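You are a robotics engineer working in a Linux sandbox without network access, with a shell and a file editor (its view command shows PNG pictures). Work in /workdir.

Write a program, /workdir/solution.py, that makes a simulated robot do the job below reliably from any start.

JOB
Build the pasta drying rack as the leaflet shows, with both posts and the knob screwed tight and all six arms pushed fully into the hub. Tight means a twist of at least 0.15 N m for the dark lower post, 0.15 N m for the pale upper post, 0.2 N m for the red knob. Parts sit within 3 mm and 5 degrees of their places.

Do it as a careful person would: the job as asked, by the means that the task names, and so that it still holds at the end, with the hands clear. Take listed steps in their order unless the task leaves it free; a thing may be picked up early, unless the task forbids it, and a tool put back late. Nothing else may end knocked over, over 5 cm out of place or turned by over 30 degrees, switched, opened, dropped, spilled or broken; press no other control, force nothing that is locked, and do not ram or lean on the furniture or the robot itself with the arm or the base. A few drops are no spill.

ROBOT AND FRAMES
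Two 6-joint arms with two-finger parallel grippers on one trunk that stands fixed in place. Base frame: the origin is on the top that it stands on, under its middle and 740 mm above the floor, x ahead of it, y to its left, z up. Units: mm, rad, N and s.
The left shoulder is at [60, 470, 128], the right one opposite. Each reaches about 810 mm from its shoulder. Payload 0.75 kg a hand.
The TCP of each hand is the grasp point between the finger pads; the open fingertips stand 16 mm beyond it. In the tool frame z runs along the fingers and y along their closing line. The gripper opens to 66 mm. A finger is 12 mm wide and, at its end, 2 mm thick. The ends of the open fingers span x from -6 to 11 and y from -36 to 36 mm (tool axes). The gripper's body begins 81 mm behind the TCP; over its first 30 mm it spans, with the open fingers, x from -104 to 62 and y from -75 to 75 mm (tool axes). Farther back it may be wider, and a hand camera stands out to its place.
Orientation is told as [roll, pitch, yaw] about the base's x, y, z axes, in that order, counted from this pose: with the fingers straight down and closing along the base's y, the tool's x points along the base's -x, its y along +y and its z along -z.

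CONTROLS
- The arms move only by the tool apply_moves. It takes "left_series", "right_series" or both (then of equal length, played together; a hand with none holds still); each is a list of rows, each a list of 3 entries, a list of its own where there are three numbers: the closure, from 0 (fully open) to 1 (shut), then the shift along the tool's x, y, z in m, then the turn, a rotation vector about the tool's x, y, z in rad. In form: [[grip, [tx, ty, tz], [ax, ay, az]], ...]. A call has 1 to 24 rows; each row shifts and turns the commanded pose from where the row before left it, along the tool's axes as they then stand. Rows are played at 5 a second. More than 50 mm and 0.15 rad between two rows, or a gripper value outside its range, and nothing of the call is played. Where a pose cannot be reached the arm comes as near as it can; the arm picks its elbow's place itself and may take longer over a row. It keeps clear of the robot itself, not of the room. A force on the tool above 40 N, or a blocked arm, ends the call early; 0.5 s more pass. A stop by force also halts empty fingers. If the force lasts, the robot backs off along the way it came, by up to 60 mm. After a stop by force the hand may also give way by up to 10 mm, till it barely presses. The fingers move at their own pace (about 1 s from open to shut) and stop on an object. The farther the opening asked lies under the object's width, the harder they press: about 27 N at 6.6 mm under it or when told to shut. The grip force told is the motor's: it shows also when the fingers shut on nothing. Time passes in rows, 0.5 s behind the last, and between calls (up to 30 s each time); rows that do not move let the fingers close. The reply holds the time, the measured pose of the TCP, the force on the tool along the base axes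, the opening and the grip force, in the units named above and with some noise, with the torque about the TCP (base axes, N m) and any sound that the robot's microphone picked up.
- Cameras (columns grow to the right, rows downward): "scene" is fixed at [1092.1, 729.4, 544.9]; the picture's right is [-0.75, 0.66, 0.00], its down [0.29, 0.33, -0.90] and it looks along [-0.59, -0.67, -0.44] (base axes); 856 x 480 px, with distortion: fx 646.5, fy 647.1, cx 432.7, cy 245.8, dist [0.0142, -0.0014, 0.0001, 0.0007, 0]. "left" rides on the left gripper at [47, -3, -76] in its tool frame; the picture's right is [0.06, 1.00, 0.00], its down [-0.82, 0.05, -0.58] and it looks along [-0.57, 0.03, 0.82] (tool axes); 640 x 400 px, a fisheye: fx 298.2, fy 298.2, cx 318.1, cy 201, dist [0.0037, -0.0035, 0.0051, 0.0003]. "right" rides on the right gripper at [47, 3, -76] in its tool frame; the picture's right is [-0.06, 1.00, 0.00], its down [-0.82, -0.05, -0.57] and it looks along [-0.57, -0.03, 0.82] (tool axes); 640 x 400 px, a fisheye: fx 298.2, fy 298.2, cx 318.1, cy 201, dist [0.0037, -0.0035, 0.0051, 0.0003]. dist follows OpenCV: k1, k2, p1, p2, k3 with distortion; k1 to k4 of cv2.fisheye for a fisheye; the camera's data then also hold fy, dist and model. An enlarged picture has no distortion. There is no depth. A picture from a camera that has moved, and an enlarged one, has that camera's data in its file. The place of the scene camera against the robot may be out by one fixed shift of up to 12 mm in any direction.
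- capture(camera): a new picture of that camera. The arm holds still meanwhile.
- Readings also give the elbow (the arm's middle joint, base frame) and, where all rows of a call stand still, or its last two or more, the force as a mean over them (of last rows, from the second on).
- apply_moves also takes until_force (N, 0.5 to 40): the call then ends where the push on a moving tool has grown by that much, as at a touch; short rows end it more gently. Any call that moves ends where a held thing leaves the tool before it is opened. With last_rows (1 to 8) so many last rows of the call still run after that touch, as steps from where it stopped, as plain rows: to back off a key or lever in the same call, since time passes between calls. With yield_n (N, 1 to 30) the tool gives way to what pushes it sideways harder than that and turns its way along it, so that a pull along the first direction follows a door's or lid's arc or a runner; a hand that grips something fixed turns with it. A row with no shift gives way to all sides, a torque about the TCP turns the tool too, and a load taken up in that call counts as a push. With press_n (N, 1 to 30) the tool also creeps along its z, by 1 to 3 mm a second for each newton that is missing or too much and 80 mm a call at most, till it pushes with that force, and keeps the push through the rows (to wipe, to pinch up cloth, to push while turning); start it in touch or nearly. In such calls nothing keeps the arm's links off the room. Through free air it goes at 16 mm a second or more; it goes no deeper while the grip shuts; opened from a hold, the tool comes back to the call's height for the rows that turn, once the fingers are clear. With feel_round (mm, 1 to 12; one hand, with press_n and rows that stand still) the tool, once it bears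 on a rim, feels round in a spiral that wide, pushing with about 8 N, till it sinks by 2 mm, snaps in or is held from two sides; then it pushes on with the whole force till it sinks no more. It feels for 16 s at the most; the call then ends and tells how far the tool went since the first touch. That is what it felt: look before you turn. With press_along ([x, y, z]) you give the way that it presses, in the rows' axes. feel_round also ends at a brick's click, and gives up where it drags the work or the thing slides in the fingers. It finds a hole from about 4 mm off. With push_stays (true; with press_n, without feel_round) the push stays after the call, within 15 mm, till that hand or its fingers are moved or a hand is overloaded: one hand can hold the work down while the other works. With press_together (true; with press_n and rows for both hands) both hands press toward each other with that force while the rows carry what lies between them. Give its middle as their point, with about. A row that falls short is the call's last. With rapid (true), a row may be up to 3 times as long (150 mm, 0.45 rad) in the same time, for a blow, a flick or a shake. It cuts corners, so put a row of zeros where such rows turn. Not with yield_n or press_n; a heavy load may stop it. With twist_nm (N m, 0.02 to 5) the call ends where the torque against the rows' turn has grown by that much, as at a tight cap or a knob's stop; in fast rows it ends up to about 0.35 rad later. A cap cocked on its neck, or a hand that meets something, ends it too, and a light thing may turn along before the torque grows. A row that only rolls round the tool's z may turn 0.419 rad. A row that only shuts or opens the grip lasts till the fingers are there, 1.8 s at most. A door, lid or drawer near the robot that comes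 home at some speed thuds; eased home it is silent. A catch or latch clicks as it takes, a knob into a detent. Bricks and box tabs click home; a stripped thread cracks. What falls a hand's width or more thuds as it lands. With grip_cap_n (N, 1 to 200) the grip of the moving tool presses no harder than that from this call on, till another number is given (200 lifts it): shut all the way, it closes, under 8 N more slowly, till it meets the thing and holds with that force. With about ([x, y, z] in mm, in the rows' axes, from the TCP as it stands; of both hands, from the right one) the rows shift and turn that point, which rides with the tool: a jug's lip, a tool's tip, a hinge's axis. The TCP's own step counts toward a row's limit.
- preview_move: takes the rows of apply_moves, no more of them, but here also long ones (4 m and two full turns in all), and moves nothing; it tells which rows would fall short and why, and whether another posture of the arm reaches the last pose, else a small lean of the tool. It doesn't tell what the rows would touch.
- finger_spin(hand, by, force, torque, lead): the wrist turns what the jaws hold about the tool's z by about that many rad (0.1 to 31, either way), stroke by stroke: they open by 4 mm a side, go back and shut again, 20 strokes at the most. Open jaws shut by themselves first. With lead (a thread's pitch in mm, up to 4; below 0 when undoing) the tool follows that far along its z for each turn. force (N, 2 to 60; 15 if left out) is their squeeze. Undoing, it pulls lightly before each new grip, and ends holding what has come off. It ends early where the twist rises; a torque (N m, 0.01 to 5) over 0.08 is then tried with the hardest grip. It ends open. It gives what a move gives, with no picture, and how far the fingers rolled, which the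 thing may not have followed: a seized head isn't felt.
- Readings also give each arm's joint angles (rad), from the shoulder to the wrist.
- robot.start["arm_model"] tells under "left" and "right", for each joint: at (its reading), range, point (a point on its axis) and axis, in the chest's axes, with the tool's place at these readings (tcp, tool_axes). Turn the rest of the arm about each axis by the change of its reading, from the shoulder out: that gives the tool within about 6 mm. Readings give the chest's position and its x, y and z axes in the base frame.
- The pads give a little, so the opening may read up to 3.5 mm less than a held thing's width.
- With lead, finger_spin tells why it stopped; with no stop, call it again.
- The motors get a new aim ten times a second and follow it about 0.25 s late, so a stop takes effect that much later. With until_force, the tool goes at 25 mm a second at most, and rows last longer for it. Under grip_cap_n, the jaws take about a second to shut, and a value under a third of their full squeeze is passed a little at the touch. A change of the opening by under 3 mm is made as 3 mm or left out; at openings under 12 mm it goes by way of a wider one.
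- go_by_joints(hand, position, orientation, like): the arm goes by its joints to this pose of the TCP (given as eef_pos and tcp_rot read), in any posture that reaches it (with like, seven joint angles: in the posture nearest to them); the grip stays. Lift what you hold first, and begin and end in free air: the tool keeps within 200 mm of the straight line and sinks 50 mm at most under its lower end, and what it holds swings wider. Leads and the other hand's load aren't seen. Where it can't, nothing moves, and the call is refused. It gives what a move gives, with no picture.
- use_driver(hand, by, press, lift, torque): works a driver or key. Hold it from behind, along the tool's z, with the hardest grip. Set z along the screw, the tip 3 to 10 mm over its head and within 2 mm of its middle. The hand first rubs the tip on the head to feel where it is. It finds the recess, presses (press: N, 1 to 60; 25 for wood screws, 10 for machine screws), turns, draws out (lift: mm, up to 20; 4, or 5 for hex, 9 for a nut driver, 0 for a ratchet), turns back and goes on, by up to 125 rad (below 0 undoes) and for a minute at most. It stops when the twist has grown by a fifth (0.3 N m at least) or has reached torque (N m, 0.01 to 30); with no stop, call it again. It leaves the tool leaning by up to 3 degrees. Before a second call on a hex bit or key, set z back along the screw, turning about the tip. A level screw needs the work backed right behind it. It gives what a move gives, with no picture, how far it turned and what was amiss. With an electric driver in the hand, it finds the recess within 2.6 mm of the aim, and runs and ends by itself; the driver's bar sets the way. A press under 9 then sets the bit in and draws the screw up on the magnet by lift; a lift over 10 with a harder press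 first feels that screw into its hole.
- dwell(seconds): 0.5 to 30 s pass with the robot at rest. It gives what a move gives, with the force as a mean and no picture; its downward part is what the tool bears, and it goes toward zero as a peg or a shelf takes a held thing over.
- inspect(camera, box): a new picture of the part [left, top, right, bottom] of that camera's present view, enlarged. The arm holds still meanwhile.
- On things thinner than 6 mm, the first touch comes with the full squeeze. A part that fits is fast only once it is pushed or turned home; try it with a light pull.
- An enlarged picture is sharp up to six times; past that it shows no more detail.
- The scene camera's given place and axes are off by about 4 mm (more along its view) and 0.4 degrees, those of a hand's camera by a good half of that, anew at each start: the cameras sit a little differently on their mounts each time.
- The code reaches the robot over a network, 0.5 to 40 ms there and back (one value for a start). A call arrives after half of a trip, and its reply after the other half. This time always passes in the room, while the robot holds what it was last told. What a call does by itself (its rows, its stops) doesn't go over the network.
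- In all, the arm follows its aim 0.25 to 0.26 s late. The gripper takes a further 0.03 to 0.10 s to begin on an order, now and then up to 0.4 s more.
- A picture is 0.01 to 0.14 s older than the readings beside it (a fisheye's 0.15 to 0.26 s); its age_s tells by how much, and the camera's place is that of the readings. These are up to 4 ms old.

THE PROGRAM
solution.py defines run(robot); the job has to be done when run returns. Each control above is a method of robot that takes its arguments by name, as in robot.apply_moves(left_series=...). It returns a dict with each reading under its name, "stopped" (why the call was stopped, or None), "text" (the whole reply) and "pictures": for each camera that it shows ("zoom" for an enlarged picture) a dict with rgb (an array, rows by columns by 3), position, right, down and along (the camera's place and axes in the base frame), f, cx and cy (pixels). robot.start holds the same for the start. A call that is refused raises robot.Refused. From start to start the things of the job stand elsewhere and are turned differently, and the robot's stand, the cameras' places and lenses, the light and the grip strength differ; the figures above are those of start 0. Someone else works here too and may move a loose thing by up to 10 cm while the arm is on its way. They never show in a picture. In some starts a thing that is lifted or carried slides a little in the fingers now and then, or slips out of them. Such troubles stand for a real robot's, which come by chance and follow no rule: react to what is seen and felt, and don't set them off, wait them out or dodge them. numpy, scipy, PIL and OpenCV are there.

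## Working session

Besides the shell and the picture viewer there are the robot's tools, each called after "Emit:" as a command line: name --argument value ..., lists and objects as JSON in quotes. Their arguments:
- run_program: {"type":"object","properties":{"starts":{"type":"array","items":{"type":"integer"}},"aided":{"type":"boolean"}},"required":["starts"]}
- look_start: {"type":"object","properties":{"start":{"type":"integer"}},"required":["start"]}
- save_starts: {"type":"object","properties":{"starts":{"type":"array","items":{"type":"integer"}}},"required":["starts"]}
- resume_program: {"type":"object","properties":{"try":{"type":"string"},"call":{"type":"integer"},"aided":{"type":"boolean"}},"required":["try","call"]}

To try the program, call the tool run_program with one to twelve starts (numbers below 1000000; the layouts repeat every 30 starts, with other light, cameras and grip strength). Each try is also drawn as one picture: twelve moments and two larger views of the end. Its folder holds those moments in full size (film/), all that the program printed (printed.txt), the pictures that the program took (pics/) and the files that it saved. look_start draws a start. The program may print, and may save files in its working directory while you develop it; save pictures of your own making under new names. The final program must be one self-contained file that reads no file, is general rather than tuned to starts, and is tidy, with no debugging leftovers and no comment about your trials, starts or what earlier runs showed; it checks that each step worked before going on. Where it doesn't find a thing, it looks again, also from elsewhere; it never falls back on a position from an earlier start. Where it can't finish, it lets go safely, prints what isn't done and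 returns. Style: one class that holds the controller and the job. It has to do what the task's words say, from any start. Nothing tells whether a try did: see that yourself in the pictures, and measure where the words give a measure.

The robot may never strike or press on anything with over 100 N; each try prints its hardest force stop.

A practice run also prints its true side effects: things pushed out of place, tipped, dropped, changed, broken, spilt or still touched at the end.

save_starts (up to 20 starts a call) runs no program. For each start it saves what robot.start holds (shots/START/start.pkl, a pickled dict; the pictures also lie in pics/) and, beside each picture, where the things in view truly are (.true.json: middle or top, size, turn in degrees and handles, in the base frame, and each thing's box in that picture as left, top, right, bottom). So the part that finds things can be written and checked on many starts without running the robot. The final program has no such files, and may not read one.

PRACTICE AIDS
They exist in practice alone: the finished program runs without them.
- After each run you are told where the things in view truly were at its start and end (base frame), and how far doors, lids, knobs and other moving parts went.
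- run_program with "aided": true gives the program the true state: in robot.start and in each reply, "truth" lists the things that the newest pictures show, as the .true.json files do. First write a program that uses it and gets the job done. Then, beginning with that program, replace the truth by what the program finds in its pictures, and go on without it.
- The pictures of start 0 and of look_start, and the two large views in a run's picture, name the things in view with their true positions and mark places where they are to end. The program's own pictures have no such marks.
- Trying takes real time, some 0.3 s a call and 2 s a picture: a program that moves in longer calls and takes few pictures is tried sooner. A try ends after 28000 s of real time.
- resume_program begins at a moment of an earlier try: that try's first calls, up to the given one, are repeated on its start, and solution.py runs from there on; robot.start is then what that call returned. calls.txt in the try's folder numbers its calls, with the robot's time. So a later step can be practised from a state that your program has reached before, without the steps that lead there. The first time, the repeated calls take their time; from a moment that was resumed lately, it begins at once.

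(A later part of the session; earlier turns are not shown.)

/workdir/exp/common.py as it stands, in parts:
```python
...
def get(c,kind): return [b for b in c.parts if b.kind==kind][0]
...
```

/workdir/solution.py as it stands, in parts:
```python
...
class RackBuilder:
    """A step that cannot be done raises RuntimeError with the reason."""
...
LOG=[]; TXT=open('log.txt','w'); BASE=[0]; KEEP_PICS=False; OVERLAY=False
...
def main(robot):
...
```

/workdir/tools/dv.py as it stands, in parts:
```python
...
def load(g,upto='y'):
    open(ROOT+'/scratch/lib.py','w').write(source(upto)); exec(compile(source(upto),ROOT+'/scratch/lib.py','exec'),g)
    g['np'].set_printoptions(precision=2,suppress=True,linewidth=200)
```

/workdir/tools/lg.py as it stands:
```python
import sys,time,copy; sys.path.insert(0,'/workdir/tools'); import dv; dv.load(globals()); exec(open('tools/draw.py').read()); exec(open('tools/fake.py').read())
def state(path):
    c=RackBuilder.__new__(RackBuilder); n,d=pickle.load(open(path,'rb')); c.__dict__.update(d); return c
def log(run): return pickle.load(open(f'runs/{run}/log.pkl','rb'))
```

View /workdir/runs/024_start7/film.png

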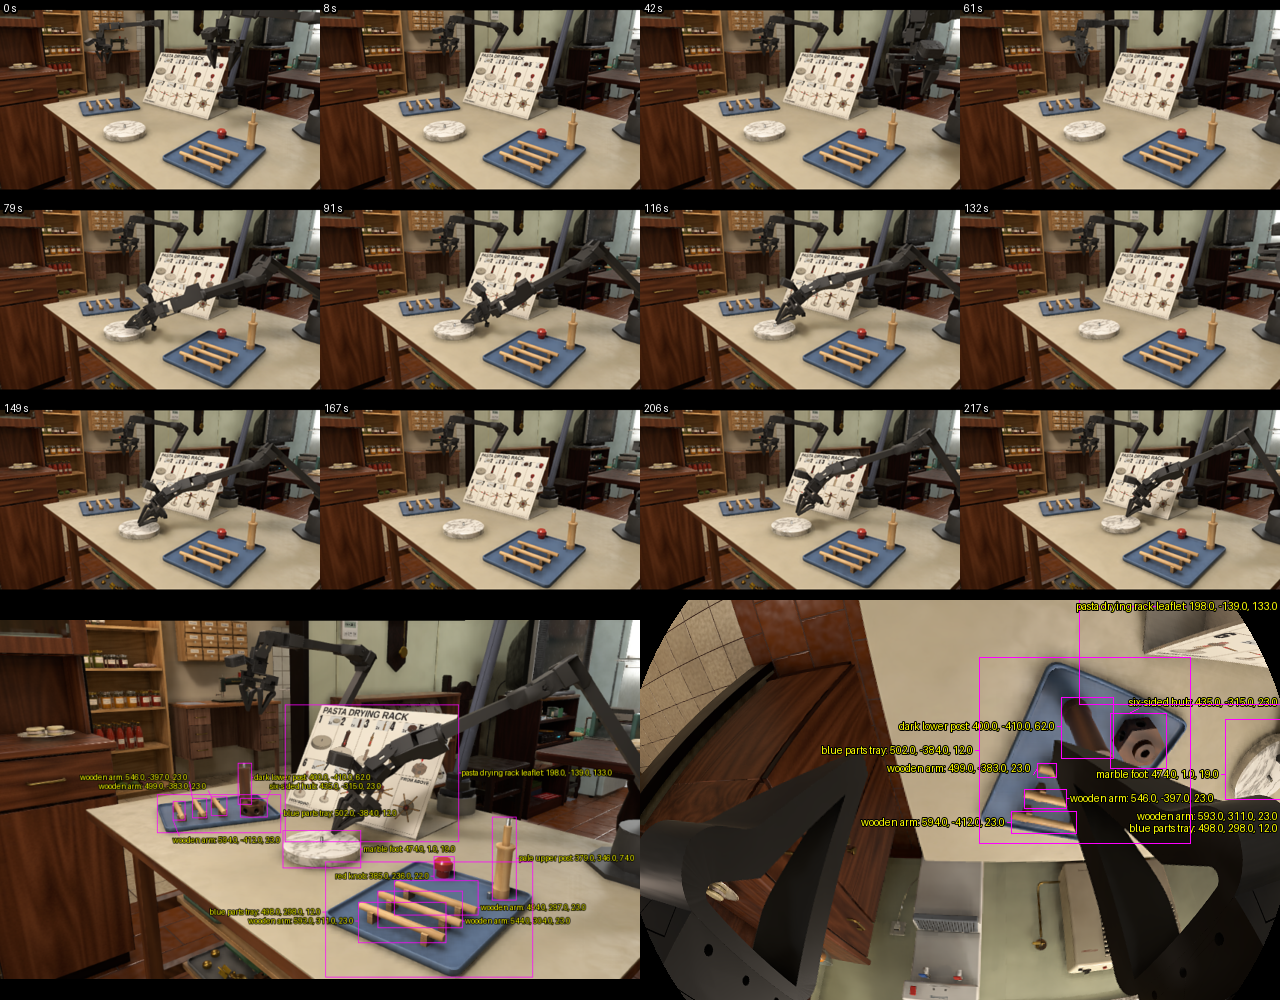

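```bash
cd /workdir && grep "look" runs/024_start7/log.txt | tail -22 | cut -c1-200; cat runs/024_start7/printed.txt | cut -c1-300 | tail -30; ls runs/024_start7/pics | tail -30
```

```text
[16]   look 0.7s 5 of 7 tool 1.2 0.0
[18]   look 0.5s 5 of 8 tool 0.9 0.0
[21]   look 0.3s tray+[[92/93]][-0.4 -0.4 -0. ] tool 0.6 13.9
[23]   look 1.0s tray+[[64/64]] foot+[[84/95]] hub+[[61/62]] knob-[[0/0]] pale-[[0/0]] tool 0.8 7.0
[23]   look 1.5s arm+[[32/36]/[0/0]/[59/85]/[67/101]][1.1 2.4 0.2] arm+[[39/42]/[0/0]/[60/88]/[60/101]][1.4 2.7 0.3] arm+[[45/48]/[0/0]/[0/0]/[57/102]][1.6 2.4 0.4] tool 0.2 1.1
[25]   look 1.3s 6 of 11 tool 0.8 3.0
[27]   look 0.5s 6 of 12 tool 0.2 1.0
[29]   look 0.1s foot+[[193/196]][ 0.4  0.7 -0. ] tool 0.0 0.3
[31]   look 0.1s foot+[[145/175]][-1.6  3.5 -0. ] tool 2.5 0.3
[39]   look 0.1s foot+[[92/97]][-0.1  0.3 -0. ] tool 0.4 0.1
[48]   look 0.1s foot-[[20/139]][0. 0. 0.] tool 0.6 0.0
[54]   look 0.1s foot+[[152/166]][-2.3  1.9 -0. ] tool 1.1 0.2
[58]   look 0.1s foot+[[68/82]][ 0.  -0.1 -0. ] tool 0.4 0.0
[68]   look 0.1s foot+[[200/213]][-14.5   5.4   0. ] tool 0.7 0.6
[71]   look 0.1s foot+[[170/198]][-3.7  1.5 -0. ] tool 0.8 0.1
[74]   look 0.1s foot+[[67/83]][ 0.1  0.  -0. ] tool 0.2 0.0
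[87]   look 0.1s foot+[[198/212]][-12.1   4.5   0. ] tool 0.5 0.4
[90]   look 0.2s foot+[[134/173]][-4.   1.6 -0. ] tool 0.5 0.1
[95]   look 0.1s foot+[[58/79]][ 0.1 -0.  -0. ] tool 0.3 0.0
[103]   look 0.1s foot-[[16/136]][0. 0. 0.] tool 0.1 0.0
[109]   look 0.1s foot+[[141/173]][-3.6  2.1 -0. ] tool 0.4 0.1
[112]   look 0.1s foot+[[58/74]][ 0.1 -0.  -0. ] tool 0.5 0.0
)
    ~~~~~~~~~~^^^^^^^^^^^^^^^^^^^^^^^^^^^^^^^^^^
  File "solution.py", line 1685, in lower
    self.slide(arm, tool, stride)
    ~~~~~~~~~~^^^^^^^^^^^^^^^^^^^
  File "solution.py", line 1203, in slide
    raise RuntimeError(f"the {arm.name} arm was stopped")
RuntimeError: the left arm was stopped

062_zoom.json
062_zoom.png
066_zoom.json
066_zoom.png
071_zoom.json
071_zoom.png
083_zoom.json
083_zoom.png
087_zoom.json
087_zoom.png
090_zoom.json
090_zoom.png
106_zoom.json
106_zoom.png
109_zoom.json
109_zoom.png
115_zoom.json
115_zoom.png
124_zoom.json
124_zoom.png
125_zoom.json
125_zoom.png
126_zoom.json
126_zoom.png
127_zoom.json
127_zoom.png
131_zoom.json
131_zoom.png
134_zoom.json
134_zoom.png
```

```bash
cd /workdir && grep -v "   end " runs/024_start12/log.txt | grep -v "  look" | cut -c1-220 | tail -42; echo -----; grep -v "   end " runs/024_start5/log.txt | cut -c1-330 | tail -32
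```

```text
[334] held True [-5.  -6.  13.8] [431.24 -49.03  38.01]
[339] Traceback (most recent call last):
  File "solution.py", line 2164, in run
    try: main(robot)
         ~~~~^^^^^^^
  File "solution.py", line 2213, in main
    c.build_stand(); OVERLAY=True
    ~~~~~~~~~~~~~^^
  File "solution.py", line 2096, in build_stand
    self.persist(self.screw_tight, body)
    ~~~~~~~~~~~~^^^^^^^^^^^^^^^^^^^^^^^^
  File "solution.py", line 2080, in persist
    return step(*arguments)
  File "solution.py", line 1907, in screw_tight
    self.turn_once(arm, tools(), width + 24)
    ~~~~~~~~~~~~~~^^^^^^^^^^^^^^^^^^^^^^^^^^
  File "solution.py", line 1879, in turn_once
    self.slide(arm, tools[0], 6.0, 2.2)
    ~~~~~~~~~~^^^^^^^^^^^^^^^^^^^^^^^^^
  File "solution.py", line 1205, in slide
    self.settle(arm, tool, within, point)
    ~~~~~~~~~~~^^^^^^^^^^^^^^^^^^^^^^^^^^
  File "solution.py", line 1168, in settle
    if self.glide([(arm, [arm.q + best[1]])], 10.0):
       ~~~~~~~~~~^^^^^^^^^^^^^^^^^^^^^^^^^^^^^^^^^^
  File "solution.py", line 1144, in glide
    stopped = self.play(paths, **options)
  File "solution.py", line 1096, in play
    reply = self.call("apply_moves", **series, **options)
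  File "solution.py", line 2132, in call
    t0=time.time(); r=_call(self,name,**kw); t0=time.time()-t0
                      ~~~~~^^^^^^^^^^^^^^^^
  File "solution.py", line 1053, in call
    reply = getattr(self.robot, name)(**arguments)
    return self._answer()
           ~~~~~~~~~~~~^^
Refused: row 1 steps farther than a row can; nothing moved

[339] real 1096.02
-----
[551] DONE knob 1.55 [([401.0, 59.0, 267.0], -83.0, 0, [250.0, 283.0])]
[551] CHECKPOINT knob 551
[552]   look 0.2s pale+[[55/56]][-0.7 -0.1 -0.1] hub+[[311/317]][-0.2 -0.2 -0.1] knob+[[171/191]][-0.2 -0.2 -0.1] tool 1.5 0.0
[554] ROUND 0 (-1, -1) (5, 2) 107.55 ('hub', ([401.0, 59.0, 232.0], -133.0, 0, [214.0, 250.0]), [], 'low', [])
[555]   look 0.1s arm+[[192/212]][0.  2.  0.5] tool 0.0 0.0
[555] grasp arm ('left', np.float64(0.5), np.int64(12), np.float64(36.0), 70, array([-10.16,  -0.  ,   5.79]), array([-0.34,  0.  , -0.94]))
[557]   look 0.1s arm+[[198/211]][-0.7 -0.8 -1.7] tool 0.2 0.0
[561]   look 0.1s arm+[[186/200]][-0.  -0.7 -0.1] tool 0.1 0.0
[567]   look 0.1s arm+[[170/190]/[89/127]][-0.6 -0.7  1.1] tool 0.4 0.0
[569]   look 0.1s arm+[[140/173]][-0.7  2.4 -0.1] tool 0.3 0.0
[569] grasp arm ('right', np.float64(0.9), np.int64(12), np.float64(36.0), 70, array([-10.16,  -0.  ,   5.79]), array([-0.34,  0.  , -0.94]))
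[571]   look 0.1s arm+[[183/209]][-0.8 -0.8  0.3] tool 0.0 0.0
[577]   look 0.1s arm+[[171/201]][ 0.1  0.2 -0.2] tool 0.0 0.1
[585]   look 0.1s arm+[[151/196]/[95/101]][ 0.1 -0.5  0.4] tool 0.0 0.3
[590]   look 0.6s pale+[[17/61]/[83/84]] hub+[[162/236]/[312/317]] knob+[[70/88]/[91/107]] arm+[[66/120]/[176/185]] tool 2.8 0.4
[596]   look 0.6s pale+[[2/63]/[75/76]] hub+[[161/210]/[292/303]] knob+[[122/135]/[116/131]] arm+[[61/109]/[180/186]] tool 0.2 0.0
[600]   look 0.5s pale+[[2/63]/[71/71]] hub+[[152/189]/[312/322]] knob+[[123/147]/[152/166]] arm+[[53/100]/[161/168]] tool 0.1 0.0
[600] mouth left True [ 0.28 -0.    5.64]
[604]   look 1.1s pale+[[6/92]/[53/53]] hub+[[144/204]/[298/302]] knob+[[72/97]/[166/183]] arm-[[64/128]/[40/164]] tool 0.4 1.1
[606]   look 1.2s pale+[[8/91]/[53/53]] hub+[[75/161]/[167/271]] knob+[[63/94]/[172/186]] arm-[[52/114]/[24/196]] tool 0.1 0.7
[606] Traceback (most recent call last):
  File "solution.py", line 2164, in run
    try: main(robot)
         ~~~~^^^^^^^
  File "solution.py", line 2227, in main
    tools=[c.present(a,hole) for a,hole in zip(c.arms,holes)]; w=c.hole_way(h)
           ~~~~~~~~~^^^^^^^^
  File "solution.py", line 1980, in present
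    raise RuntimeError("the hub or the wooden arm before it is not seen")
RuntimeError: the hub or the wooden arm before it is not seen

[606] real 1998.60
```

View /workdir/runs/024_start5/look_0604.jpg

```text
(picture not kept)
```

```bash
cd /workdir && grep -v "   end " runs/024_start12/log.txt | grep -v "  look" | cut -c1-200 | head -32; cat > scratch/a1.py <<'E'
exec(open('tools/lg.py').read())
L=log('024_start12')
for d in L[322:]:
    s=d['kw'].get('left_series') or d['kw'].get('right_series') or []
    print(d['n'],d['call'],list(d['kw'])[:2],len(s),d['q'][0],d['aim'][0]-d['q'][0],d['q'][1],d['aim'][1]-d['q'][1],d.get('left_ft_force'),d.get('right_ft_force'),(d.get('stopped') or '')[:20])
E
python3 scratch/a1.py
```

```text
[0] start 12 [2.0]
[45]   STOP stopped in row 19 (left hand): the held thing left the tool; the commanded pose is now the measured one
[45] TROUBLE place_foot the left arm was stopped Traceback (most recent call last):
  File "solution.py", line 2080, in persist
    return step(*arguments)
  File "solution.py", line 1721, in place_foot
    self.drag(*plan)
    ~~~~~~~~~^^^^^^^
  File "solution.py", line 1741, in drag
    self.lower(arm, shifted(start, way), 8.0, 3)
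    ~~~~~~~~~~^^^^^^^^^^^^^^^^^^^^^^^^^^^^^^^^^^
  File "solution.py", line 1685, in lower
    self.slide(arm, tool, stride)
    ~~~~~~~~~~^^^^^^^^^^^^^^^^^^^
  File "solution.py", line 1203, in slide
    raise RuntimeError(f"the {arm.name} arm was stopped")
RuntimeError: the left arm was stopped

[55] grasp dark ('right', np.float64(1.2), np.int64(29), np.float64(53.0), 35, array([37.41,  0.  , 49.15]), array([-0.57, -0.  , -0.82]))
[77] hover [ 0.16  0.26 40.49] [-0.02 -0.2 ]
[80] down [ 0.02 -0.54 29.99] [ 0.14 -0.12] [-3.8 -3.6  2. ]
[84] sits True 5.69 [-0.07 -0.14] [-0.01 -0.21]
[85] stroke right 16 40.00
[93] held True [ 2.3  3.4 14.5] [450.43  72.78  38.54]
[117] gap 3 4.50 [434.53  11.06  -0.3 ] [-0.12 -0.16] [-0.02 -0.21]
[134] gap 3 3.03 [434.1   11.54  -0.34] [-0.17 -0.16] [-0.01 -0.2 ]
[146] gap 3 1.77 [433.66  11.53  -0.37] [-0.18 -0.14] [ 0.01 -0.26]
[157] gap 3 0.77 [431.71   9.73  -0.39] [-0.16 -0.13] [ 0.02 -0.27]
[169] gap 2 0.57 [428.01   6.57  -0.41] [-0.19 -0.12] [-0.03 -0.25]
[174] DONE dark 0.57 [([429.0, 7.0, 81.0], 59.0, 0, [24.0, 137.0])]
[174] CHECKPOINT dark 174
[176] grasp pale ('left', np.float64(1.0), np.int64(24), np.float64(36.0), 75, array([45.5 , -0.  , 13.39]), array([ 0.24,  0.  , -0.97]))
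323 apply_moves ['left_series'] 18 [-0.54  0.81  0.28 -0.37  1.89  2.  ] [ 0.86 -1.25  1.52  0.41 -0.37 -1.66] [-0.25 -0.54  2.01  0.04  1.5  -0.25] [-0.01 -0.01 -0.    0.   -0.   -0.01] [-3.8, 1.7, -0.5] [3.2, -0.7, 1.0] 
324 inspect ['camera', 'box'] 0 [-0.54  0.81  0.28 -0.37  1.89  2.  ] [ 0.86 -1.25  1.52  0.41 -0.37 -1.66] [-0.25 -0.54  2.01  0.04  1.5  -0.25] [-0.01 -0.01 -0.    0.   -0.   -0.01] None None 
325 inspect ['camera', 'box'] 0 [-0.54  0.81  0.28 -0.37  1.89  2.  ] [ 0.86 -1.25  1.52  0.41 -0.37 -1.66] [-0.25 -0.54  2.01  0.04  1.5  -0.25] [-0.01 -0.01 -0.    0.   -0.   -0.01] None None 
326 inspect ['camera', 'box'] 0 [-0.54  0.81  0.28 -0.37  1.89  2.  ] [ 0.86 -1.25  1.52  0.41 -0.37 -1.66] [-0.25 -0.54  2.01  0.04  1.5  -0.25] [-0.01 -0.01 -0.    0.   -0.   -0.01] None None 
327 apply_moves ['left_series'] 24 [-0.86 -0.02  1.53 -0.26  1.63  3.06] [ 0.21  0.81 -1.34  0.36  0.21 -2.  ] [-0.25 -0.54  2.    0.04  1.5  -0.25] [-0.   -0.01 -0.    0.   -0.   -0.01] [8.9, -9.2, 5.7] [0.1, 0.1, -1.3] 
328 apply_moves ['left_series'] 23 [-0.43 -0.5   2.28 -0.87  1.4   1.84] [-0.57  1.31 -1.8   1.7   0.1  -2.97] [-0.25 -0.54  2.    0.04  1.5  -0.25] [-0.   -0.01 -0.    0.   -0.   -0.01] [-3.7, -0.3, -4.7] [0.4, -0.3, -0.5] 
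329 inspect ['camera', 'box'] 0 [-0.43 -0.5   2.28 -0.87  1.4   1.84] [-0.57  1.31 -1.8   1.7   0.1  -2.97] [-0.25 -0.54  2.    0.04  1.5  -0.25] [-0.   -0.01 -0.    0.   -0.   -0.01] None None 
330 apply_moves ['right_series'] 1 [-0.43 -0.5   2.28 -0.87  1.4   1.84] [-0.58  1.31 -1.8   1.7   0.1  -2.97] [-0.25 -0.54  2.    0.04  1.5  -0.25] [-0.   -0.01 -0.    0.   -0.01 -0.01] [-3.6, -1.8, -6.6] [-0.1, 0.8, -0.6] 
331 apply_moves ['right_series'] 22 [-0.43 -0.5   2.27 -0.87  1.4   1.84] [-0.58  1.31 -1.79  1.7   0.1  -2.97] [0.73 0.59 1.39 0.52 0.88 1.84] [-0.   -0.02 -0.01 -0.   -0.    0.  ] [-0.8, -0.4, -2.5] [-8.4, -7.5, -0.5] 
332 apply_moves ['right_series'] 5 [-0.43 -0.5   2.27 -0.87  1.4   1.84] [-0.58  1.31 -1.8   1.7   0.1  -2.97] [0.73 0.61 1.41 0.54 0.85 1.81] [ 0.   -0.02 -0.   -0.01 -0.    0.  ] [-0.3, -1.8, -1.0] [-9.5, -7.7, 0.1] 
333 apply_moves ['right_series'] 4 [-0.43 -0.5   2.27 -0.87  1.4   1.84] [-0.58  1.31 -1.8   1.7   0.1  -2.97] [0.73 0.61 1.4  0.53 0.85 1.81] [-0.   -0.03 -0.   -0.01 -0.    0.01] [0.3, -0.9, -1.1] [6.4, 4.3, 0.7] 
334 apply_moves ['right_series'] 9 [-0.43 -0.5   2.27 -0.87  1.41  1.84] [-0.58  1.31 -1.79  1.7   0.1  -2.97] [0.73 0.62 1.41 0.56 0.82 1.78] [ 0.    0.01  0.01 -0.01 -0.01 -0.  ] [0.3, -1.6, -1.6] [-5.0, -6.0, 13.8] 
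335 inspect ['camera', 'box'] 0 [-0.43 -0.5   2.27 -0.87  1.41  1.84] [-0.58  1.31 -1.79  1.7   0.1  -2.97] [0.73 0.62 1.41 0.56 0.82 1.78] [ 0.    0.01  0.01 -0.01 -0.01 -0.  ] None None 
336 apply_moves ['left_series'] 24 [-0.61  0.31  1.11  0.04  1.89  3.06] [ 0.22 -0.7   0.97 -0.82 -0.58 -1.26] [0.73 0.62 1.41 0.56 0.82 1.78] [ 0.    0.01  0.01 -0.01 -0.01 -0.  ] [-12.7, 8.1, -7.8] [-4.4, -8.2, 15.1] 
337 apply_moves ['left_series'] 24 [-0.67  0.12  1.62 -0.41  1.35  2.49] [-0.04 -0.36  0.35 -0.02 -0.75 -1.67] [0.73 0.62 1.41 0.56 0.81 1.78] [ 0.    0.01  0.01 -0.01 -0.01 -0.  ] [11.4, -8.5, 2.4] [-5.2, -6.5, 14.7] 
338 apply_moves ['left_series'] 24 [-0.92 -0.01  2.13 -1.04  0.46  2.33] [-0.04  0.18 -0.59  1.81  0.31 -3.2 ] [0.73 0.62 1.41 0.56 0.81 1.78] [ 0.    0.01  0.01 -0.01 -0.01 -0.  ] [7.9, -7.5, 0.1] [-4.9, -6.8, 14.4] 
339 apply_moves ['left_series'] 24 [-1.08  0.02  2.21 -2.06  0.19  3.05] [ 0.08  0.81 -1.73  2.91  1.3  -4.21] [0.73 0.62 1.41 0.56 0.81 1.78] [ 0.    0.01  0.01 -0.01 -0.01 -0.  ] [0.4, 2.0, 2.5] [-5.3, -6.8, 14.8] 
```

```bash
cd /workdir && cat > scratch/a1.py <<'E'
exec(open('tools/lg.py').read())
import glob
for run in sorted(glob.glob('runs/024_*')):
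    L=log(run[5:]); worst=0; first=None
    for d in L:
        if d['call']!='apply_moves' or d.get('stopped'): continue
        e=max(np.abs(d['aim'][k]-d['q'][k]).max() for k in (0,1))
        if e>0.15 and first is None: first=d['n']
        if first is None: worst=max(worst,e)
    print(run,'worst before',round(worst,3),'first',first)
L=log('024_start12')
n=[d['n'] for d in L if d['call']=='apply_moves' and np.abs(d['aim'][0]-d['q'][0]).max()>0.15][0]
for d in L[n-4:n+3]:
    s=d['kw'].get('left_series') or d['kw'].get('right_series') or []
    print(d['n'],d['call'],list(d['kw'])[:2],len(s),d['q'][0],d['aim'][0],d.get('left_ft_force'),(d.get('stopped') or '')[:20])
print(L[n-1]['text'][:900])
E
python3 scratch/a1.py; grep -v "  look" runs/024_start12/log.txt | cut -c1-200 | sed -n 32,75p | grep -v "   end"
```

```text
runs/024_start1 worst before 0.04 first None
runs/024_start12 worst before 0.06 first 266
runs/024_start13 worst before 0.038 first None
runs/024_start15 worst before 0.047 first None
runs/024_start18 worst before 0.043 first None
runs/024_start2 worst before 0.05 first 226
runs/024_start4 worst before 0.041 first None
runs/024_start5 worst before 0.05 first None
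runs/024_start6 worst before 0.038 first None
runs/024_start7 worst before 0.046 first None
263 apply_moves ['left_series'] 2 [ 0.29 -0.53  2.   -0.07  1.5   0.28] [ 0.25 -0.53  1.99 -0.04  1.5   0.25] [5.7, 2.0, 6.8] 
264 inspect ['camera', 'box'] 0 [ 0.29 -0.53  2.   -0.07  1.5   0.28] [ 0.25 -0.53  1.99 -0.04  1.5   0.25] None 
265 apply_moves ['left_series'] 24 [-2.58  0.05  0.44  0.46  2.05 -2.16] [-2.52  0.07  0.38  0.4   2.07 -2.14] [6.6, 3.6, -16.1] 
266 apply_moves ['left_series'] 24 [-2.21  0.4   0.35  0.61  1.94 -1.98] [-1.64  0.66  0.34  0.7   1.85 -1.58] [5.4, 12.0, -9.8] 
267 apply_moves ['left_series'] 13 [-2.21  0.4   0.36  0.62  1.94 -1.98] [-1.15  0.81  0.5   0.78  1.66 -1.29] [-7.2, 0.5, 11.4] 
268 inspect ['camera', 'box'] 0 [-2.21  0.4   0.36  0.62  1.94 -1.98] [-1.15  0.81  0.5   0.78  1.66 -1.29] None 
269 inspect ['camera', 'box'] 0 [-2.21  0.4   0.36  0.62  1.94 -1.98] [-1.15  0.81  0.5   0.78  1.66 -1.29] None 
time_s: 493.1
left_eef_pos: [-115.2, 54.4, 444.8]
left_tcp_rot: [-0.653, -0.169, 0.188]
left_ft_force: [5.4, 12.0, -9.8]
left_torque: [-0.27, 0.1, -0.23]
left_opening: 54.2
left_grasp_force: 0.0
left_joint angles: [2.21, 0.4, 0.0, 0.347, -0.614, 1.941, 1.977]
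left_elbow: [-41.9, 332.0, 380.9]
left hand out of reach, approached as far as the arm can: row 15 (row 15: the arm would meet the robot's body; short by 4.0 mm and 0.0 rad)
right_eef_pos: [283.7, -517.0, 251.3]
right_tcp_rot: [-0.004, -0.19, 0.007]
right_ft_force: [-0.4, -0.1, 0.2]
right_torque: [0.02, 0.01, 0.02]
right_opening: 55.6
right_grasp_force: 0.0
right_joint angles: [-0.246, -0.552, 0.0, 2.012, 0.044, 1.496, -0.253]
right_elbow: [-42.9, -444.0, 415.1]
left joints allow a turn about the tool's z of: [0.0, -1.047]
chest position: [-0.0, 0.0, 128.0]
chest axes: [[1.0, 0.0, 0.0], [0.0, 1.0, 0.0], [0.0, 0.0, 1.0]]
[134] gap 3 3.03 [434.1   11.54  -0.34] [-0.17 -0.16] [-0.01 -0.2 ]
[146] gap 3 1.77 [433.66  11.53  -0.37] [-0.18 -0.14] [ 0.01 -0.26]
[157] gap 3 0.77 [431.71   9.73  -0.39] [-0.16 -0.13] [ 0.02 -0.27]
[169] gap 2 0.57 [428.01   6.57  -0.41] [-0.19 -0.12] [-0.03 -0.25]
[174] DONE dark 0.57 [([429.0, 7.0, 81.0], 59.0, 0, [24.0, 137.0])]
[174] CHECKPOINT dark 174
[176] grasp pale ('left', np.float64(1.0), np.int64(24), np.float64(36.0), 75, array([45.5 , -0.  , 13.39]), array([ 0.24,  0.  , -0.97]))
[198] TROUBLE mount the upper post is not seen over its stud Traceback (most recent call last):
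  File "solution.py", line 2080, in persist
    return step(*arguments)
  File "solution.py", line 1833, in mount
    self.set_on_stud(holder or self.fetch(body, self.foot.at @ seat_poses(body.kind)))
    ~~~~~~~~~~~~~~~~^^^^^^^^^^^^^^^^^^^^^^^^^^^^^^^^^^^^^^^^^^^^^^^^^^^^^^^^^^^^^^^^^^
  File "solution.py", line 1810, in set_on_stud
    ~~~~^^
  File "solution.py", line 1805, in look
    raise RuntimeError(f"the {name} is not seen over its stud")
RuntimeError: the upper post is not seen over its stud

[213] TROUBLE mount the upper post is not seen over its stud 
[228] TROUBLE mount the upper post is not seen over its stud 
[251] hover [ -0.25  -0.05 140.15] [-0.1   0.07]
[254] down [ -0.44  -0.2  129.93] [-0.18  0.21] [-3.6 -0.1  1. ]
[258] sits True 5.26 [-0.29 -0.09] [-0.11 -0.27]
[259] stroke left 19 48.00
[259] TROUBLE screw_tight the left arm finds no free way Traceback (most recent call last):
  File "solution.py", line 2080, in persist
    return step(*arguments)
  File "solution.py", line 1898, in screw_tight
    self.travel(arm, self.solved(arm, backed(tools()[0], 12)))
    ~~~~~~~~~~~^^^^^^^^^^^^^^^^^^^^^^^^^^^^^^^^^^^^^^^^^^^^^^^
  File "solution.py", line 1289, in travel
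    raise RuntimeError(f"the {arm.name} arm finds no free way")
RuntimeError: the left arm finds no free way

[264] stroke left 19 48.00
```

```bash
cd /workdir && cat > scratch/a1.py <<'E'
exec(open('tools/lg.py').read())
L=log('024_start2')
for d in L[222:232]:
    s=d['kw'].get('left_series') or d['kw'].get('right_series') or []
    print(d['n'],d['call'],list(d['kw'])[:1],len(s),d['q'][0],d['aim'][0],d['q'][1],d['aim'][1],(d.get('stopped') or '')[:20],[l[:150] for l in d['text'].split('\n') if 'reach' in l])
import glob
for run in sorted(glob.glob('runs/024_*')):
    print(run,[(d['n'],l[:130]) for d in log(run[5:]) for l in d['text'].split('\n') if 'reach' in l][:3])
for d in L[353:359]:
    print(d['n'],d['call'],list(d['kw'])[:1],d['q'][0],d['aim'][0],d['q'][1],d['aim'][1],d.get('left_ft_force'),d.get('right_ft_force'),(d.get('stopped') or '')[:60])
E
python3 scratch/a1.py; grep -v "  look" runs/024_start2/log.txt | grep -v "   end" | grep "^\[" | cut -c1-170 | sed -n 1,50p
```

```text
223 apply_moves ['left_series'] 22 [ 0.27 -0.54  2.   -0.07  1.5   0.27] [ 0.25 -0.53  2.   -0.05  1.5   0.25] [-0.26 -0.54  1.99  0.05  1.49 -0.26] [-0.25 -0.54  1.98  0.05  1.49 -0.25]  []
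224 inspect ['camera'] 0 [ 0.27 -0.54  2.   -0.07  1.5   0.27] [ 0.25 -0.53  2.   -0.05  1.5   0.25] [-0.26 -0.54  1.99  0.05  1.49 -0.26] [-0.25 -0.54  1.98  0.05  1.49 -0.25]  []
225 apply_moves ['left_series'] 24 [-2.58  0.08  0.42  0.45  2.06 -2.15] [-2.53  0.08  0.39  0.4   2.07 -2.15] [-0.26 -0.54  1.99  0.05  1.49 -0.26] [-0.25 -0.54  1.98  0.05  1.49 -0.25]  []
226 apply_moves ['left_series'] 24 [-2.17  0.26  0.58  0.5   1.81 -1.91] [-1.55  0.38  0.79  0.48  1.58 -1.44] [-0.26 -0.54  1.99  0.05  1.49 -0.26] [-0.25 -0.54  1.98  0.05  1.49 -0.25]  ["left hand out of reach, approached as far as the arm can: row 15 (row 15: the arm would meet the robot's body; short by 7.0 mm and 0.017 rad)"]
227 apply_moves ['left_series'] 15 [-2.15  0.26  0.61  0.49  1.79 -1.91] [-1.12  0.49  0.96  0.54  1.41 -1.1 ] [-0.26 -0.54  1.99  0.05  1.49 -0.26] [-0.25 -0.54  1.98  0.05  1.49 -0.25]  ["left hand out of reach, approached as far as the arm can: row 1 (row 1: the arm would meet the robot's body; short by 29.0 mm and 0.035 rad)"]
228 inspect ['camera'] 0 [-2.15  0.26  0.61  0.49  1.79 -1.91] [-1.12  0.49  0.96  0.54  1.41 -1.1 ] [-0.26 -0.54  1.99  0.05  1.49 -0.26] [-0.25 -0.54  1.98  0.05  1.49 -0.25]  []
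229 inspect ['camera'] 0 [-2.15  0.26  0.61  0.49  1.79 -1.91] [-1.12  0.49  0.96  0.54  1.41 -1.1 ] [-0.26 -0.54  1.99  0.05  1.49 -0.26] [-0.25 -0.54  1.98  0.05  1.49 -0.25]  []
230 apply_moves ['right_series'] 1 [-2.15  0.26  0.62  0.49  1.79 -1.91] [-1.12  0.49  0.96  0.54  1.41 -1.1 ] [-0.26 -0.54  1.99  0.05  1.49 -0.26] [-0.25 -0.54  1.98  0.05  1.49 -0.25]  []
231 apply_moves ['right_series'] 23 [-2.15  0.26  0.62  0.49  1.79 -1.91] [-1.12  0.49  0.96  0.54  1.41 -1.1 ] [0.72 0.66 1.27 0.63 1.06 1.77] [0.72 0.65 1.24 0.63 1.06 1.77]  []
232 apply_moves ['right_series'] 5 [-2.15  0.26  0.62  0.49  1.79 -1.91] [-1.12  0.49  0.96  0.54  1.41 -1.1 ] [0.71 0.69 1.27 0.64 1.03 1.74] [0.72 0.67 1.26 0.64 1.03 1.74]  []
runs/024_start1 []
runs/024_start12 [(266, "left hand out of reach, approached as far as the arm can: row 15 (row 15: the arm would meet the robot's body; short by 4.0 mm and"), (267, "left hand out of reach, approached as far as the arm can: row 1 (row 1: the arm would meet the robot's body; short by 33.0 mm and "), (276, 'left hand out of reach, approached as far as the arm can: row 1 (row 1: the arm is stretched; short by 37.0 mm and 0.052 rad)')]
runs/024_start13 []
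runs/024_start15 []
runs/024_start18 []
runs/024_start2 [(226, "left hand out of reach, approached as far as the arm can: row 15 (row 15: the arm would meet the robot's body; short by 7.0 mm and"), (227, "left hand out of reach, approached as far as the arm can: row 1 (row 1: the arm would meet the robot's body; short by 29.0 mm and "), (236, 'left hand out of reach, approached as far as the arm can: row 1 (row 1: the arm is stretched; short by 21.0 mm and 0.017 rad)')]
runs/024_start4 []
runs/024_start5 []
runs/024_start6 []
runs/024_start7 []
354 inspect ['camera'] [-0.19  0.6   1.46 -0.37  0.45  0.66] [-0.15  0.78  1.11 -0.2   0.62  0.59] [-0.25 -0.55  1.99  0.05  1.5  -0.25] [-0.25 -0.55  1.98  0.05  1.5  -0.25] None None 
355 capture ['camera'] [-0.19  0.6   1.46 -0.37  0.45  0.66] [-0.15  0.78  1.11 -0.2   0.62  0.59] [-0.25 -0.55  1.99  0.05  1.5  -0.25] [-0.25 -0.55  1.98  0.05  1.5  -0.25] None None 
356 inspect ['camera'] [-0.19  0.6   1.46 -0.37  0.45  0.66] [-0.15  0.78  1.11 -0.2   0.62  0.59] [-0.25 -0.55  1.99  0.05  1.5  -0.25] [-0.25 -0.55  1.98  0.05  1.5  -0.25] None None 
357 apply_moves ['left_series'] [-0.22  0.67  1.35 -0.37  0.43  0.63] [-0.17  0.91  0.97 -0.17  0.63  0.56] [-0.25 -0.55  1.99  0.05  1.49 -0.25] [-0.25 -0.55  1.98  0.05  1.5  -0.25] [8.3, -1.7, 2.3] [1.1, 0.7, 1.5] stopped in row 9 (left hand): the force on the tool passed i
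358 dwell ['seconds'] [-0.22  0.67  1.35 -0.37  0.43  0.63] [-0.22  0.67  1.35 -0.37  0.43  0.63] [-0.25 -0.55  1.99  0.05  1.49 -0.25] [-0.25 -0.55  1.98  0.05  1.5  -0.25] [7.0, -2.5, 3.2] [1.7, -0.6, 0.6] 
359 dwell ['seconds'] [-0.22  0.67  1.36 -0.37  0.43  0.63] [-0.22  0.67  1.35 -0.37  0.43  0.63] [-0.25 -0.55  1.99  0.05  1.49 -0.25] [-0.25 -0.55  1.98  0.05  1.5  -0.25] [7.4, -2.0, 2.2] [1.2, 0.7, 0.7] 
[0] start 2 [2.0]
[54] grasp dark ('right', np.float64(0.9), np.int64(29), np.float64(53.0), 35, array([37.41, -0.  , 49.15]), array([-0.57, -0.  , -0.82]))
[83] hover [ 0.41 -0.31 39.71] [0.07 0.02]
[86] down [-0.4  -0.04 29.52] [-0.02 -0.02] [3.4 7.1 5.2]
[90] sits True 5.51 [-0.21  0.01] [-0.26 -0.08]
[91] stroke right 18 32.00
[100] held True [-7.8  3.9 11. ] [436.73  89.44  37.78]
[115] gap 3 4.18 [402.83  38.77  -0.09] [-0.32 -0.04] [-0.17 -0.04]
[126] gap 3 2.82 [402.65  38.61  -0.09] [-0.31 -0.03] [-0.13 -0.04]
[137] gap 3 1.56 [401.59  37.39  -0.1 ] [-0.3 -0. ] [-0.12 -0.03]
[145] gap 2 0.60 [401.53  37.36  -0.12] [-0.31  0.06] [-0.11 -0.05]
[151] gap 2 0.52 [401.45  37.38  -0.13] [-0.3   0.11] [-0.06 -0.08]
[156] DONE dark 0.52 [([400.0, 36.0, 81.0], 177.0, 0, [24.0, 137.0])]
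[156] CHECKPOINT dark 156
[158] grasp pale ('left', np.float64(2.9), np.int64(12), np.float64(24.0), 65, array([103.6 ,  -0.  ,  57.91]), array([ 0.39,  0.26, -0.89]))
[177]   STOP stopped in row 11 (left hand): the held thing left the tool; the commanded pose is now the measured one
[177] TROUBLE mount the left arm was stopped on its way Traceback (most recent call last):
[183] sits False 5.60 [0. 0.] [0. 0.]
[186] grasp pale ('left', np.float64(2.8), np.int64(24), np.float64(48.0), 90, array([-41.,   0.,   2.]), array([-0.17, -0.26, -0.95]))
[212] hover [ -0.07  -0.01 140.6 ] [ 0.2  -0.13]
[215] down [ -0.14   0.32 130.12] [0.17 0.12] [ 4.3 -1.3  2. ]
[219] sits True 5.57 [-0.05  0.14] [-0.02  0.15]
[220] stroke left 17 32.00
[220] TROUBLE screw_tight the left arm finds no free way Traceback (most recent call last):
[224] stroke left 17 32.00
[233] held True [ 4.7  1.4 14.9] [417.07 -18.78  38.72]
[263] gap 3 3.25 [402.42  38.76  -0.55] [-0.08  0.14] [-0.09  0.06]
[271] gap 3 2.68 [410.13  42.27  -0.74] [-0.01  0.05] [-0.    0.06]
[281] gap 3 1.41 [414.03  43.56  -0.76] [0.04 0.06] [-0.03  0.06]
[288] gap 2 0.56 [414.75  43.57  -0.79] [0.06 0.08] [-0.04  0.07]
[294] gap 2 0.28 [423.94  45.74  -0.87] [0.03 0.07] [-0.02  0.05]
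[298] DONE pale 0.80 [([425.0, 45.0, 193.0], -53.0, 0, [124.0, 261.0])]
[298] CHECKPOINT pale 298
[300] grasp hub ('right', np.float64(1.8), np.int64(30), np.float64(54.0), 45, array([-20.69,  -0.  ,  34.69]), array([ 0.71, -0.  , -0.71]))
[337] hover [ -0.23   0.29 266.23] [ 0.08 -0.17]
[341] down [  0.81   0.3  215.14] [-0.18 -0.26] [8.4 9.  3.6]
[345] sits True -0.17 [ 0.24 -0.03] [-0.02  0.07]
[350] DONE hub 0.63 [([426.0, 45.0, 232.0], -153.0, 0, [214.0, 250.0])]
[350] CHECKPOINT hub 350
[352] grasp knob ('left', np.float64(1.4), np.int64(34), np.float64(58.0), 35, array([16.19,  0.  , 18.84]), array([-0.57,  0.  , -0.82]))
[357]   STOP stopped in row 9 (left hand): the force on the tool passed its limit at 40 N (the readings are from after the stop); the commanded pose is now the measured o
[357] TROUBLE mount the left arm was stopped Traceback (most recent call last):
[362] grasp knob ('left', np.float64(1.8), np.int64(34), np.float64(58.0), 35, array([16.19, -0.  , 18.84]), array([-0.57, -0.  , -0.82]))
[381] grasp knob ('left', np.float64(2.0), np.int64(34), np.float64(58.0), 45, array([19.26,  0.  , 16.26]), array([-0.7 ,  0.  , -0.71]))
[415] hover [  0.19  -0.1  264.63] [-0.18 -0.18]
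[418] down [ -0.14   0.18 258.55] [-0.04  0.13] [ 7.5 -8.9  8.2]
[422] sits True 7.95 [-0.12  0.05] [0.11 0.09]
[423] stroke left 16 40.00
[430] held True [-1.3 -4.  12.4] [421.38 -10.54  38.37]
[441] gap 3 6.81 [424.95  47.5   -0.47] [-0.14  0.16] [-0.02  0.08]
```

```bash
cd /workdir && cat scratch/f2.py | head -40; ls runs/024_start12/pics | head -12; ls runs/024_start12/pics/*.png | wc -l; cat runs/024_start12/pics/$(ls runs/024_start12/pics | grep json | sed -n 6p) | cut -c1-600; head -5 runs/024_start12/calls.txt; cat tools/dv.py; cat tools/mock.py | head -70
```

```text
import sys,time; sys.path.insert(0,'/workdir/tools'); import dv; dv.load(globals()); exec(open('tools/draw.py').read()); exec(open('tools/fake.py').read())
KEY={'foot':'foot','tray':'tray','leaflet':'leaflet','dark':'dark','hub':'hub','pale':'pale','knob':'knob','arm':'wooden'}
def err(b,T):
    m=middle(b) if b.kind!='leaflet' else apply(b.at,[-96.5,0,133])
    d=min([m-x['centre'] for x in T if KEY[b.kind] in x['name']],key=norm,default=np.full(3,999)); return d
for n in map(int,sys.argv[1:]):
    L=pickle.load(open(f'runs/014_start{n}/log.pkl','rb')); P=[]; cur={}
    for d in L:
        cur={**cur,**d}
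        if d['call'] in('inspect','capture'): P.append(cur)
    c=RackBuilder(FakeRobot(n)); T=alltruth(n); views=[]
    def call(name,**kw):
        d=P.pop(0); assert d['call']==name; c.note_readings(d); return dict(d,pictures=d['pics'])
    c.call=call; c.take_bearings=lambda a:0; c.park=lambda a:0; c.travel=lambda a,q:c.note_readings(P[0]); c.box_round=lambda *a:[0]
    _cm=c.calibrate_mount; c.calibrate_mount=lambda a:(c.note_readings(P[0]),_cm(a))
    _f=c.find; out=[]
    def find(b,sw,*a,**k):
        t=time.time(); r=_f(b,sw,*a,**k)
        if r: out.append('%s@%d %.2f e%.0f z%.1f'%(b.kind,len(P),b.score,norm(err(b,T)),b.at[2,2]))
        return r
    c.find=find; _l=c.look; ims=[]
    def look(bs,vs):
        r=_l(bs,vs)
        if vs[0].model=="fisheye" and len(vs)==1: out.append('[%d/%d]'%(len(r),len(bs))); ims.append(draw(vs[0],chained(vs[0].links),c.parts+c.fixtures))
        return r
    c.look=look; FAR=[]; _fv=c.far_views; c.far_views=lambda:(FAR.append(_fv()),FAR[0])[1]
    WH=[]; _p=c.picture; c.picture=lambda cam,*a:(lambda v:(WH.append(v) if cam is c.scene and not a else 0,v)[1])(_p(cam,*a))
    t=time.time(); c.survey(); del c.picture; print(n,'%.0fs'%(time.time()-t),' '.join(out))
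    print('    ',len(c.parts+c.fixtures),' '.join('%s%s'%(b.kind[:2],err(b,T).round().astype(int).tolist()) for b in c.parts+c.fixtures).replace(', ',','))
    cv2.imwrite(f'scratch/s{n}.jpg',np.vstack([np.hstack(ims[i:i+2]) for i in range(0,len(ims)-1,2)]))
    del c.call,c.take_bearings,c.park,c.travel,c.box_round,c.calibrate_mount,c.find,c.look,c.far_views; c.robot=None
    pickle.dump((c.__dict__,WH[0],FAR[0]),open(f'scratch/end{n}.pkl','wb'))
000_left.json
000_left.png
000_right.json
000_right.png
000_scene.json
000_scene.png
002_zoom.json
002_zoom.png
005_zoom.json
005_zoom.png
008_scene.json
008_scene.png
111
{"position": [931.3, -716.4, 435.8], "right": [0.9013, 0.4333, 0.0], "down": [0.165, -0.3433, -0.9246], "along": [-0.4006, 0.8333, -0.3809], "f": 596.8, "cx": 432.7, "cy": 245.8, "fy": 597.4, "dist": [0.0142, -0.0014, 0.0001, 0.0007, 0], "model": "radial", "age_s": 0.045}
1 0.8 s go_by_joints
2 0.8 s inspect
3 3.7 s apply_moves
4 4.4 s go_by_joints
5 4.4 s inspect
# dev helpers: load library + logs
import sys,os,glob,pickle,json
ROOT='/workdir'
def source(upto='z'):
    return '\n'.join(open(f).read() for f in sorted(glob.glob(ROOT+'/src/*.py')) if os.path.basename(f)[0]<=upto)
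def load(g,upto='y'):
    open(ROOT+'/scratch/lib.py','w').write(source(upto)); exec(compile(source(upto),ROOT+'/scratch/lib.py','exec'),g)
    g['np'].set_printoptions(precision=2,suppress=True,linewidth=200)
# kinematic smoke test: python3 tools/mock.py N [func]   (solution.py must be built)
import sys,os,pickle,time
os.makedirs('/workdir/scratch/mock',exist_ok=True); os.chdir('/workdir/scratch/mock')
exec(compile(open('/workdir/solution.py').read(),'/workdir/solution.py','exec'))
if 'truth_bodies' not in globals(): exec(open('/workdir/tools/draw.py').read())
exec(open('/workdir/tools/fake.py').read())
n=int(sys.argv[1]); C,T=fake(n%100); add_loose(C,T,n//100); C.foot.links[0].at[:3,:3]=np.eye(3); C.place_parts(); C.rack=[C.foot]
for b in C.parts:
    if b.kind=='hub' or b.kind=='foot': pass
class Mock:
    Refused=KeyError
    def __init__(s): s.start=C.robot.start; s.cmd={a.name:a.q+SAG for a in C.arms}; s.op={a.name:66.0 for a in C.arms}; s.t=0; s.n=0; s.width=30
    def reply(s):
        r={'stopped':None,'text':''}; s.n+=1
        for a in C.arms:
            q=s.cmd[a.name]-SAG; t=forward(a,q); k=a.name+'_'
            r.update({k+'eef_pos':t[:3,3],k+'tcp_rot':Rotation.from_matrix(t[:3,:3]@DOWN).as_euler('xyz'),k+'joint angles':np.insert(q*a.sign,2,0),k+'ft_force':[0,0,0],k+'torque':[0,0,0],k+'opening':s.op[a.name],k+'grasp_force':0})
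        return r
    def apply_moves(s,left_series=None,right_series=None,**kw):
        for a,rows in zip(C.arms,(left_series,right_series)):
            if rows:
                assert len(rows)<=24; t=forward(a,s.cmd[a.name])
                for g,d,v in rows:
                    assert 0<=g<=1 and norm(d)<=.05 and norm(v)<=.15,(d,v); t=t@pose(np.array(d)*1000,turn(v))
                q=inverse(a,t)[0]; assert norm(forward(a,q)-t)<.01,'unreachable'; s.cmd[a.name]=q; s.op[a.name]=66*(1-g) if g<1 else s.width-1
        s.t+=.5+.2*len(left_series or right_series); return s.reply()
    def dwell(s,**k): return s.reply()
    def capture(s,**k): return s.reply()
M=Mock(); C.robot=M
for a in C.arms: a.aim=a.q+SAG
RackBuilder.survey=lambda s:None; RackBuilder.picture=lambda s,*a,**k:None
RackBuilder.look=lambda s,b,v:(s.place_parts(),list(b))[1]
RackBuilder.find=lambda s,b,*a,**k:(s.knows(b) or s.remember(b),True)[1]
_g=RackBuilder.grip
def grip(s,b,g): M.width=g.width; return _g(s,b,g)
RackBuilder.grip=grip
_t=RackBuilder.turn_once
def turn_once(s,a,tools,o):
    _t(s,a,tools,o); b=s.rack[-1]; b.links[-1].at[2,3]-=min(PITCH*(len(tools)-1)/STEPS,max(0,s.height_over_seat(b)-.3)); s.place_parts()
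RackBuilder.turn_once=turn_once
_e=RackBuilder.exert
def exert(s,eff):
    for a,tool,f in eff:
        for h,d in s.spokes.items():
            if s.hole_way(h)@f<-.9*norm(f) and s.tip_in_hole(d,h)[2]<20: d.links[-1].at[:3,3]-=HOLES[h]*min(3,20.01-s.tip_in_hole(d,h)[2])
    return _e(s,[(a,t,f*.02) for a,t,f in eff])
RackBuilder.exert=exert
checkpoint=lambda *a:None; tt=lambda *a:[]
_R=RackBuilder; t0=time.time()
class Fac:
    def __call__(s,r): return C
    def __getattr__(s,k): return getattr(_R,k)
RackBuilder=Fac(); run(M); print(n,'sim',round(M.t),'calls',M.n,'real',round(time.time()-t0))
if len(sys.argv)>2: exec(open('/workdir/'+sys.argv[2]).read())
```

```bash
cd /workdir && cat > tools/replay.py <<'E'
# python3 tools/replay.py RUN CALL METHOD [skip] -> scratch/rp_RUN_CALL.pkl = (builder dict, args) on entering METHOD once CALL calls are made
import sys,os,pickle,json,glob
run,N,method=sys.argv[1],int(sys.argv[2]),sys.argv[3]; skip=[int(sys.argv[4]) if len(sys.argv)>4 else 0]
D='/workdir/runs/'+run; W='/workdir/scratch/rp_%s_%d'%(run,N); os.makedirs(W,exist_ok=True); os.chdir(W); RUN=run
exec(compile(open(D+'/solution.py').read(),D+'/solution.py','exec'))
REC=pickle.load(open(D+'/log.pkl','rb')); FILES=[f for f in sorted(glob.glob(D+'/pics/*.png'),key=lambda f:int(os.path.basename(f).split('_')[0])) if not os.path.basename(f).startswith('000')]
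class Rep:
    Refused=KeyError
    def __init__(s):
        s.start=pickle.load(open(D+'/start.pkl' if os.path.exists(D+'/start.pkl') else '/workdir/shots/%s/start.pkl'%RUN.split('start')[1],'rb')); s.i=0
    def __getattr__(s,name):
        if name.startswith('__'): raise AttributeError(name)
        def f(**kw):
            d=dict(REC[s.i]); s.i+=1; assert d['call']==name,(s.i,name,d['call'])
            if name in('inspect','capture'):
                p=FILES.pop(0); j=json.load(open(p[:-3]+'json')); j['rgb']=cv2.imread(p)[...,::-1].copy(); d['pictures']={os.path.basename(p)[:-4].split('_')[1]:j}
            return d
        return f
_m=getattr(RackBuilder,method)
def hook(self,*a,**k):
    if len(LOG)>=N:
        if skip[0]==0:
            self.robot=None; pickle.dump((self.__dict__,a,k),open(W+'.pkl','wb')); print('saved at',len(LOG)); os._exit(0)
        skip[0]-=1
    return _m(self,*a,**k)
setattr(RackBuilder,method,hook); checkpoint=lambda *a:None
main(Rep())
E
cat >> tools/lg.py <<'E'
def rp(name):
    c=RackBuilder.__new__(RackBuilder); d,a,k=pickle.load(open(f'scratch/rp_{name}.pkl','rb')); c.__dict__.update(d); return c,a,k
E
nproc; (time python3 tools/replay.py 024_start12 259 route) 2>&1 | tail -5 & (time python3 tools/replay.py 024_start5 604 look) 2>&1 | tail -5 & python3 tools/replay.py 024_start2 220 route | tail -3; wait
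```

```text
2
AssertionError: (162, 'apply_moves', 'inspect')

real	2m41.570s
user	1m50.855s
sys	0m0.267s
AssertionError: (189, 'apply_moves', 'inspect')

real	2m49.166s
user	2m3.979s
sys	0m0.255sTraceback (most recent call last):
  File "/workdir/tools/replay.py", line 27, in <module>
    main(Rep())
    ~~~~^^^^^^^
  File "/workdir/runs/024_start2/solution.py", line 2213, in main
    c.build_stand(); OVERLAY=True
    ~~~~~~~~~~~~~^^
  File "/workdir/runs/024_start2/solution.py", line 2089, in build_stand
    self.persist(self.place_foot)
    ~~~~~~~~~~~~^^^^^^^^^^^^^^^^^
  File "/workdir/runs/024_start2/solution.py", line 2080, in persist
    return step(*arguments)
  File "/workdir/runs/024_start2/solution.py", line 1721, in place_foot
    self.drag(*plan)
    ~~~~~~~~~^^^^^^^
  File "/workdir/runs/024_start2/solution.py", line 1739, in drag
    if self.grip(foot, grasp):
       ~~~~~~~~~^^^^^^^^^^^^^
  File "/workdir/runs/024_start2/solution.py", line 1550, in grip
    self.slide(arm, backed(body.at @ grasp.pose, gap), 8.0, 1.2)
    ~~~~~~~~~~^^^^^^^^^^^^^^^^^^^^^^^^^^^^^^^^^^^^^^^^^^^^^^^^^^
  File "/workdir/runs/024_start2/solution.py", line 1205, in slide
    self.settle(arm, tool, within, point)
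    ~~~~~~~~~~~^^^^^^^^^^^^^^^^^^^^^^^^^^
  File "/workdir/runs/024_start2/solution.py", line 1168, in settle
    if self.glide([(arm, [arm.q + best[1]])], 10.0):
       ~~~~~~~~~~^^^^^^^^^^^^^^^^^^^^^^^^^^^^^^^^^^
  File "/workdir/runs/024_start2/solution.py", line 1144, in glide
    stopped = self.play(paths, **options)
  File "/workdir/runs/024_start2/solution.py", line 1096, in play
    reply = self.call("apply_moves", **series, **options)
  File "/workdir/runs/024_start2/solution.py", line 2132, in call
    t0=time.time(); r=_call(self,name,**kw); t0=time.time()-t0
                      ~~~~~^^^^^^^^^^^^^^^^
  File "/workdir/runs/024_start2/solution.py", line 1053, in call
    reply = getattr(self.robot, name)(**arguments)
  File "/workdir/tools/replay.py", line 14, in f
    d=dict(REC[s.i]); s.i+=1; assert d['call']==name,(s.i,name,d['call'])
                                     ^^^^^^^^^^^^^^^
AssertionError: (37, 'apply_moves', 'inspect')
```

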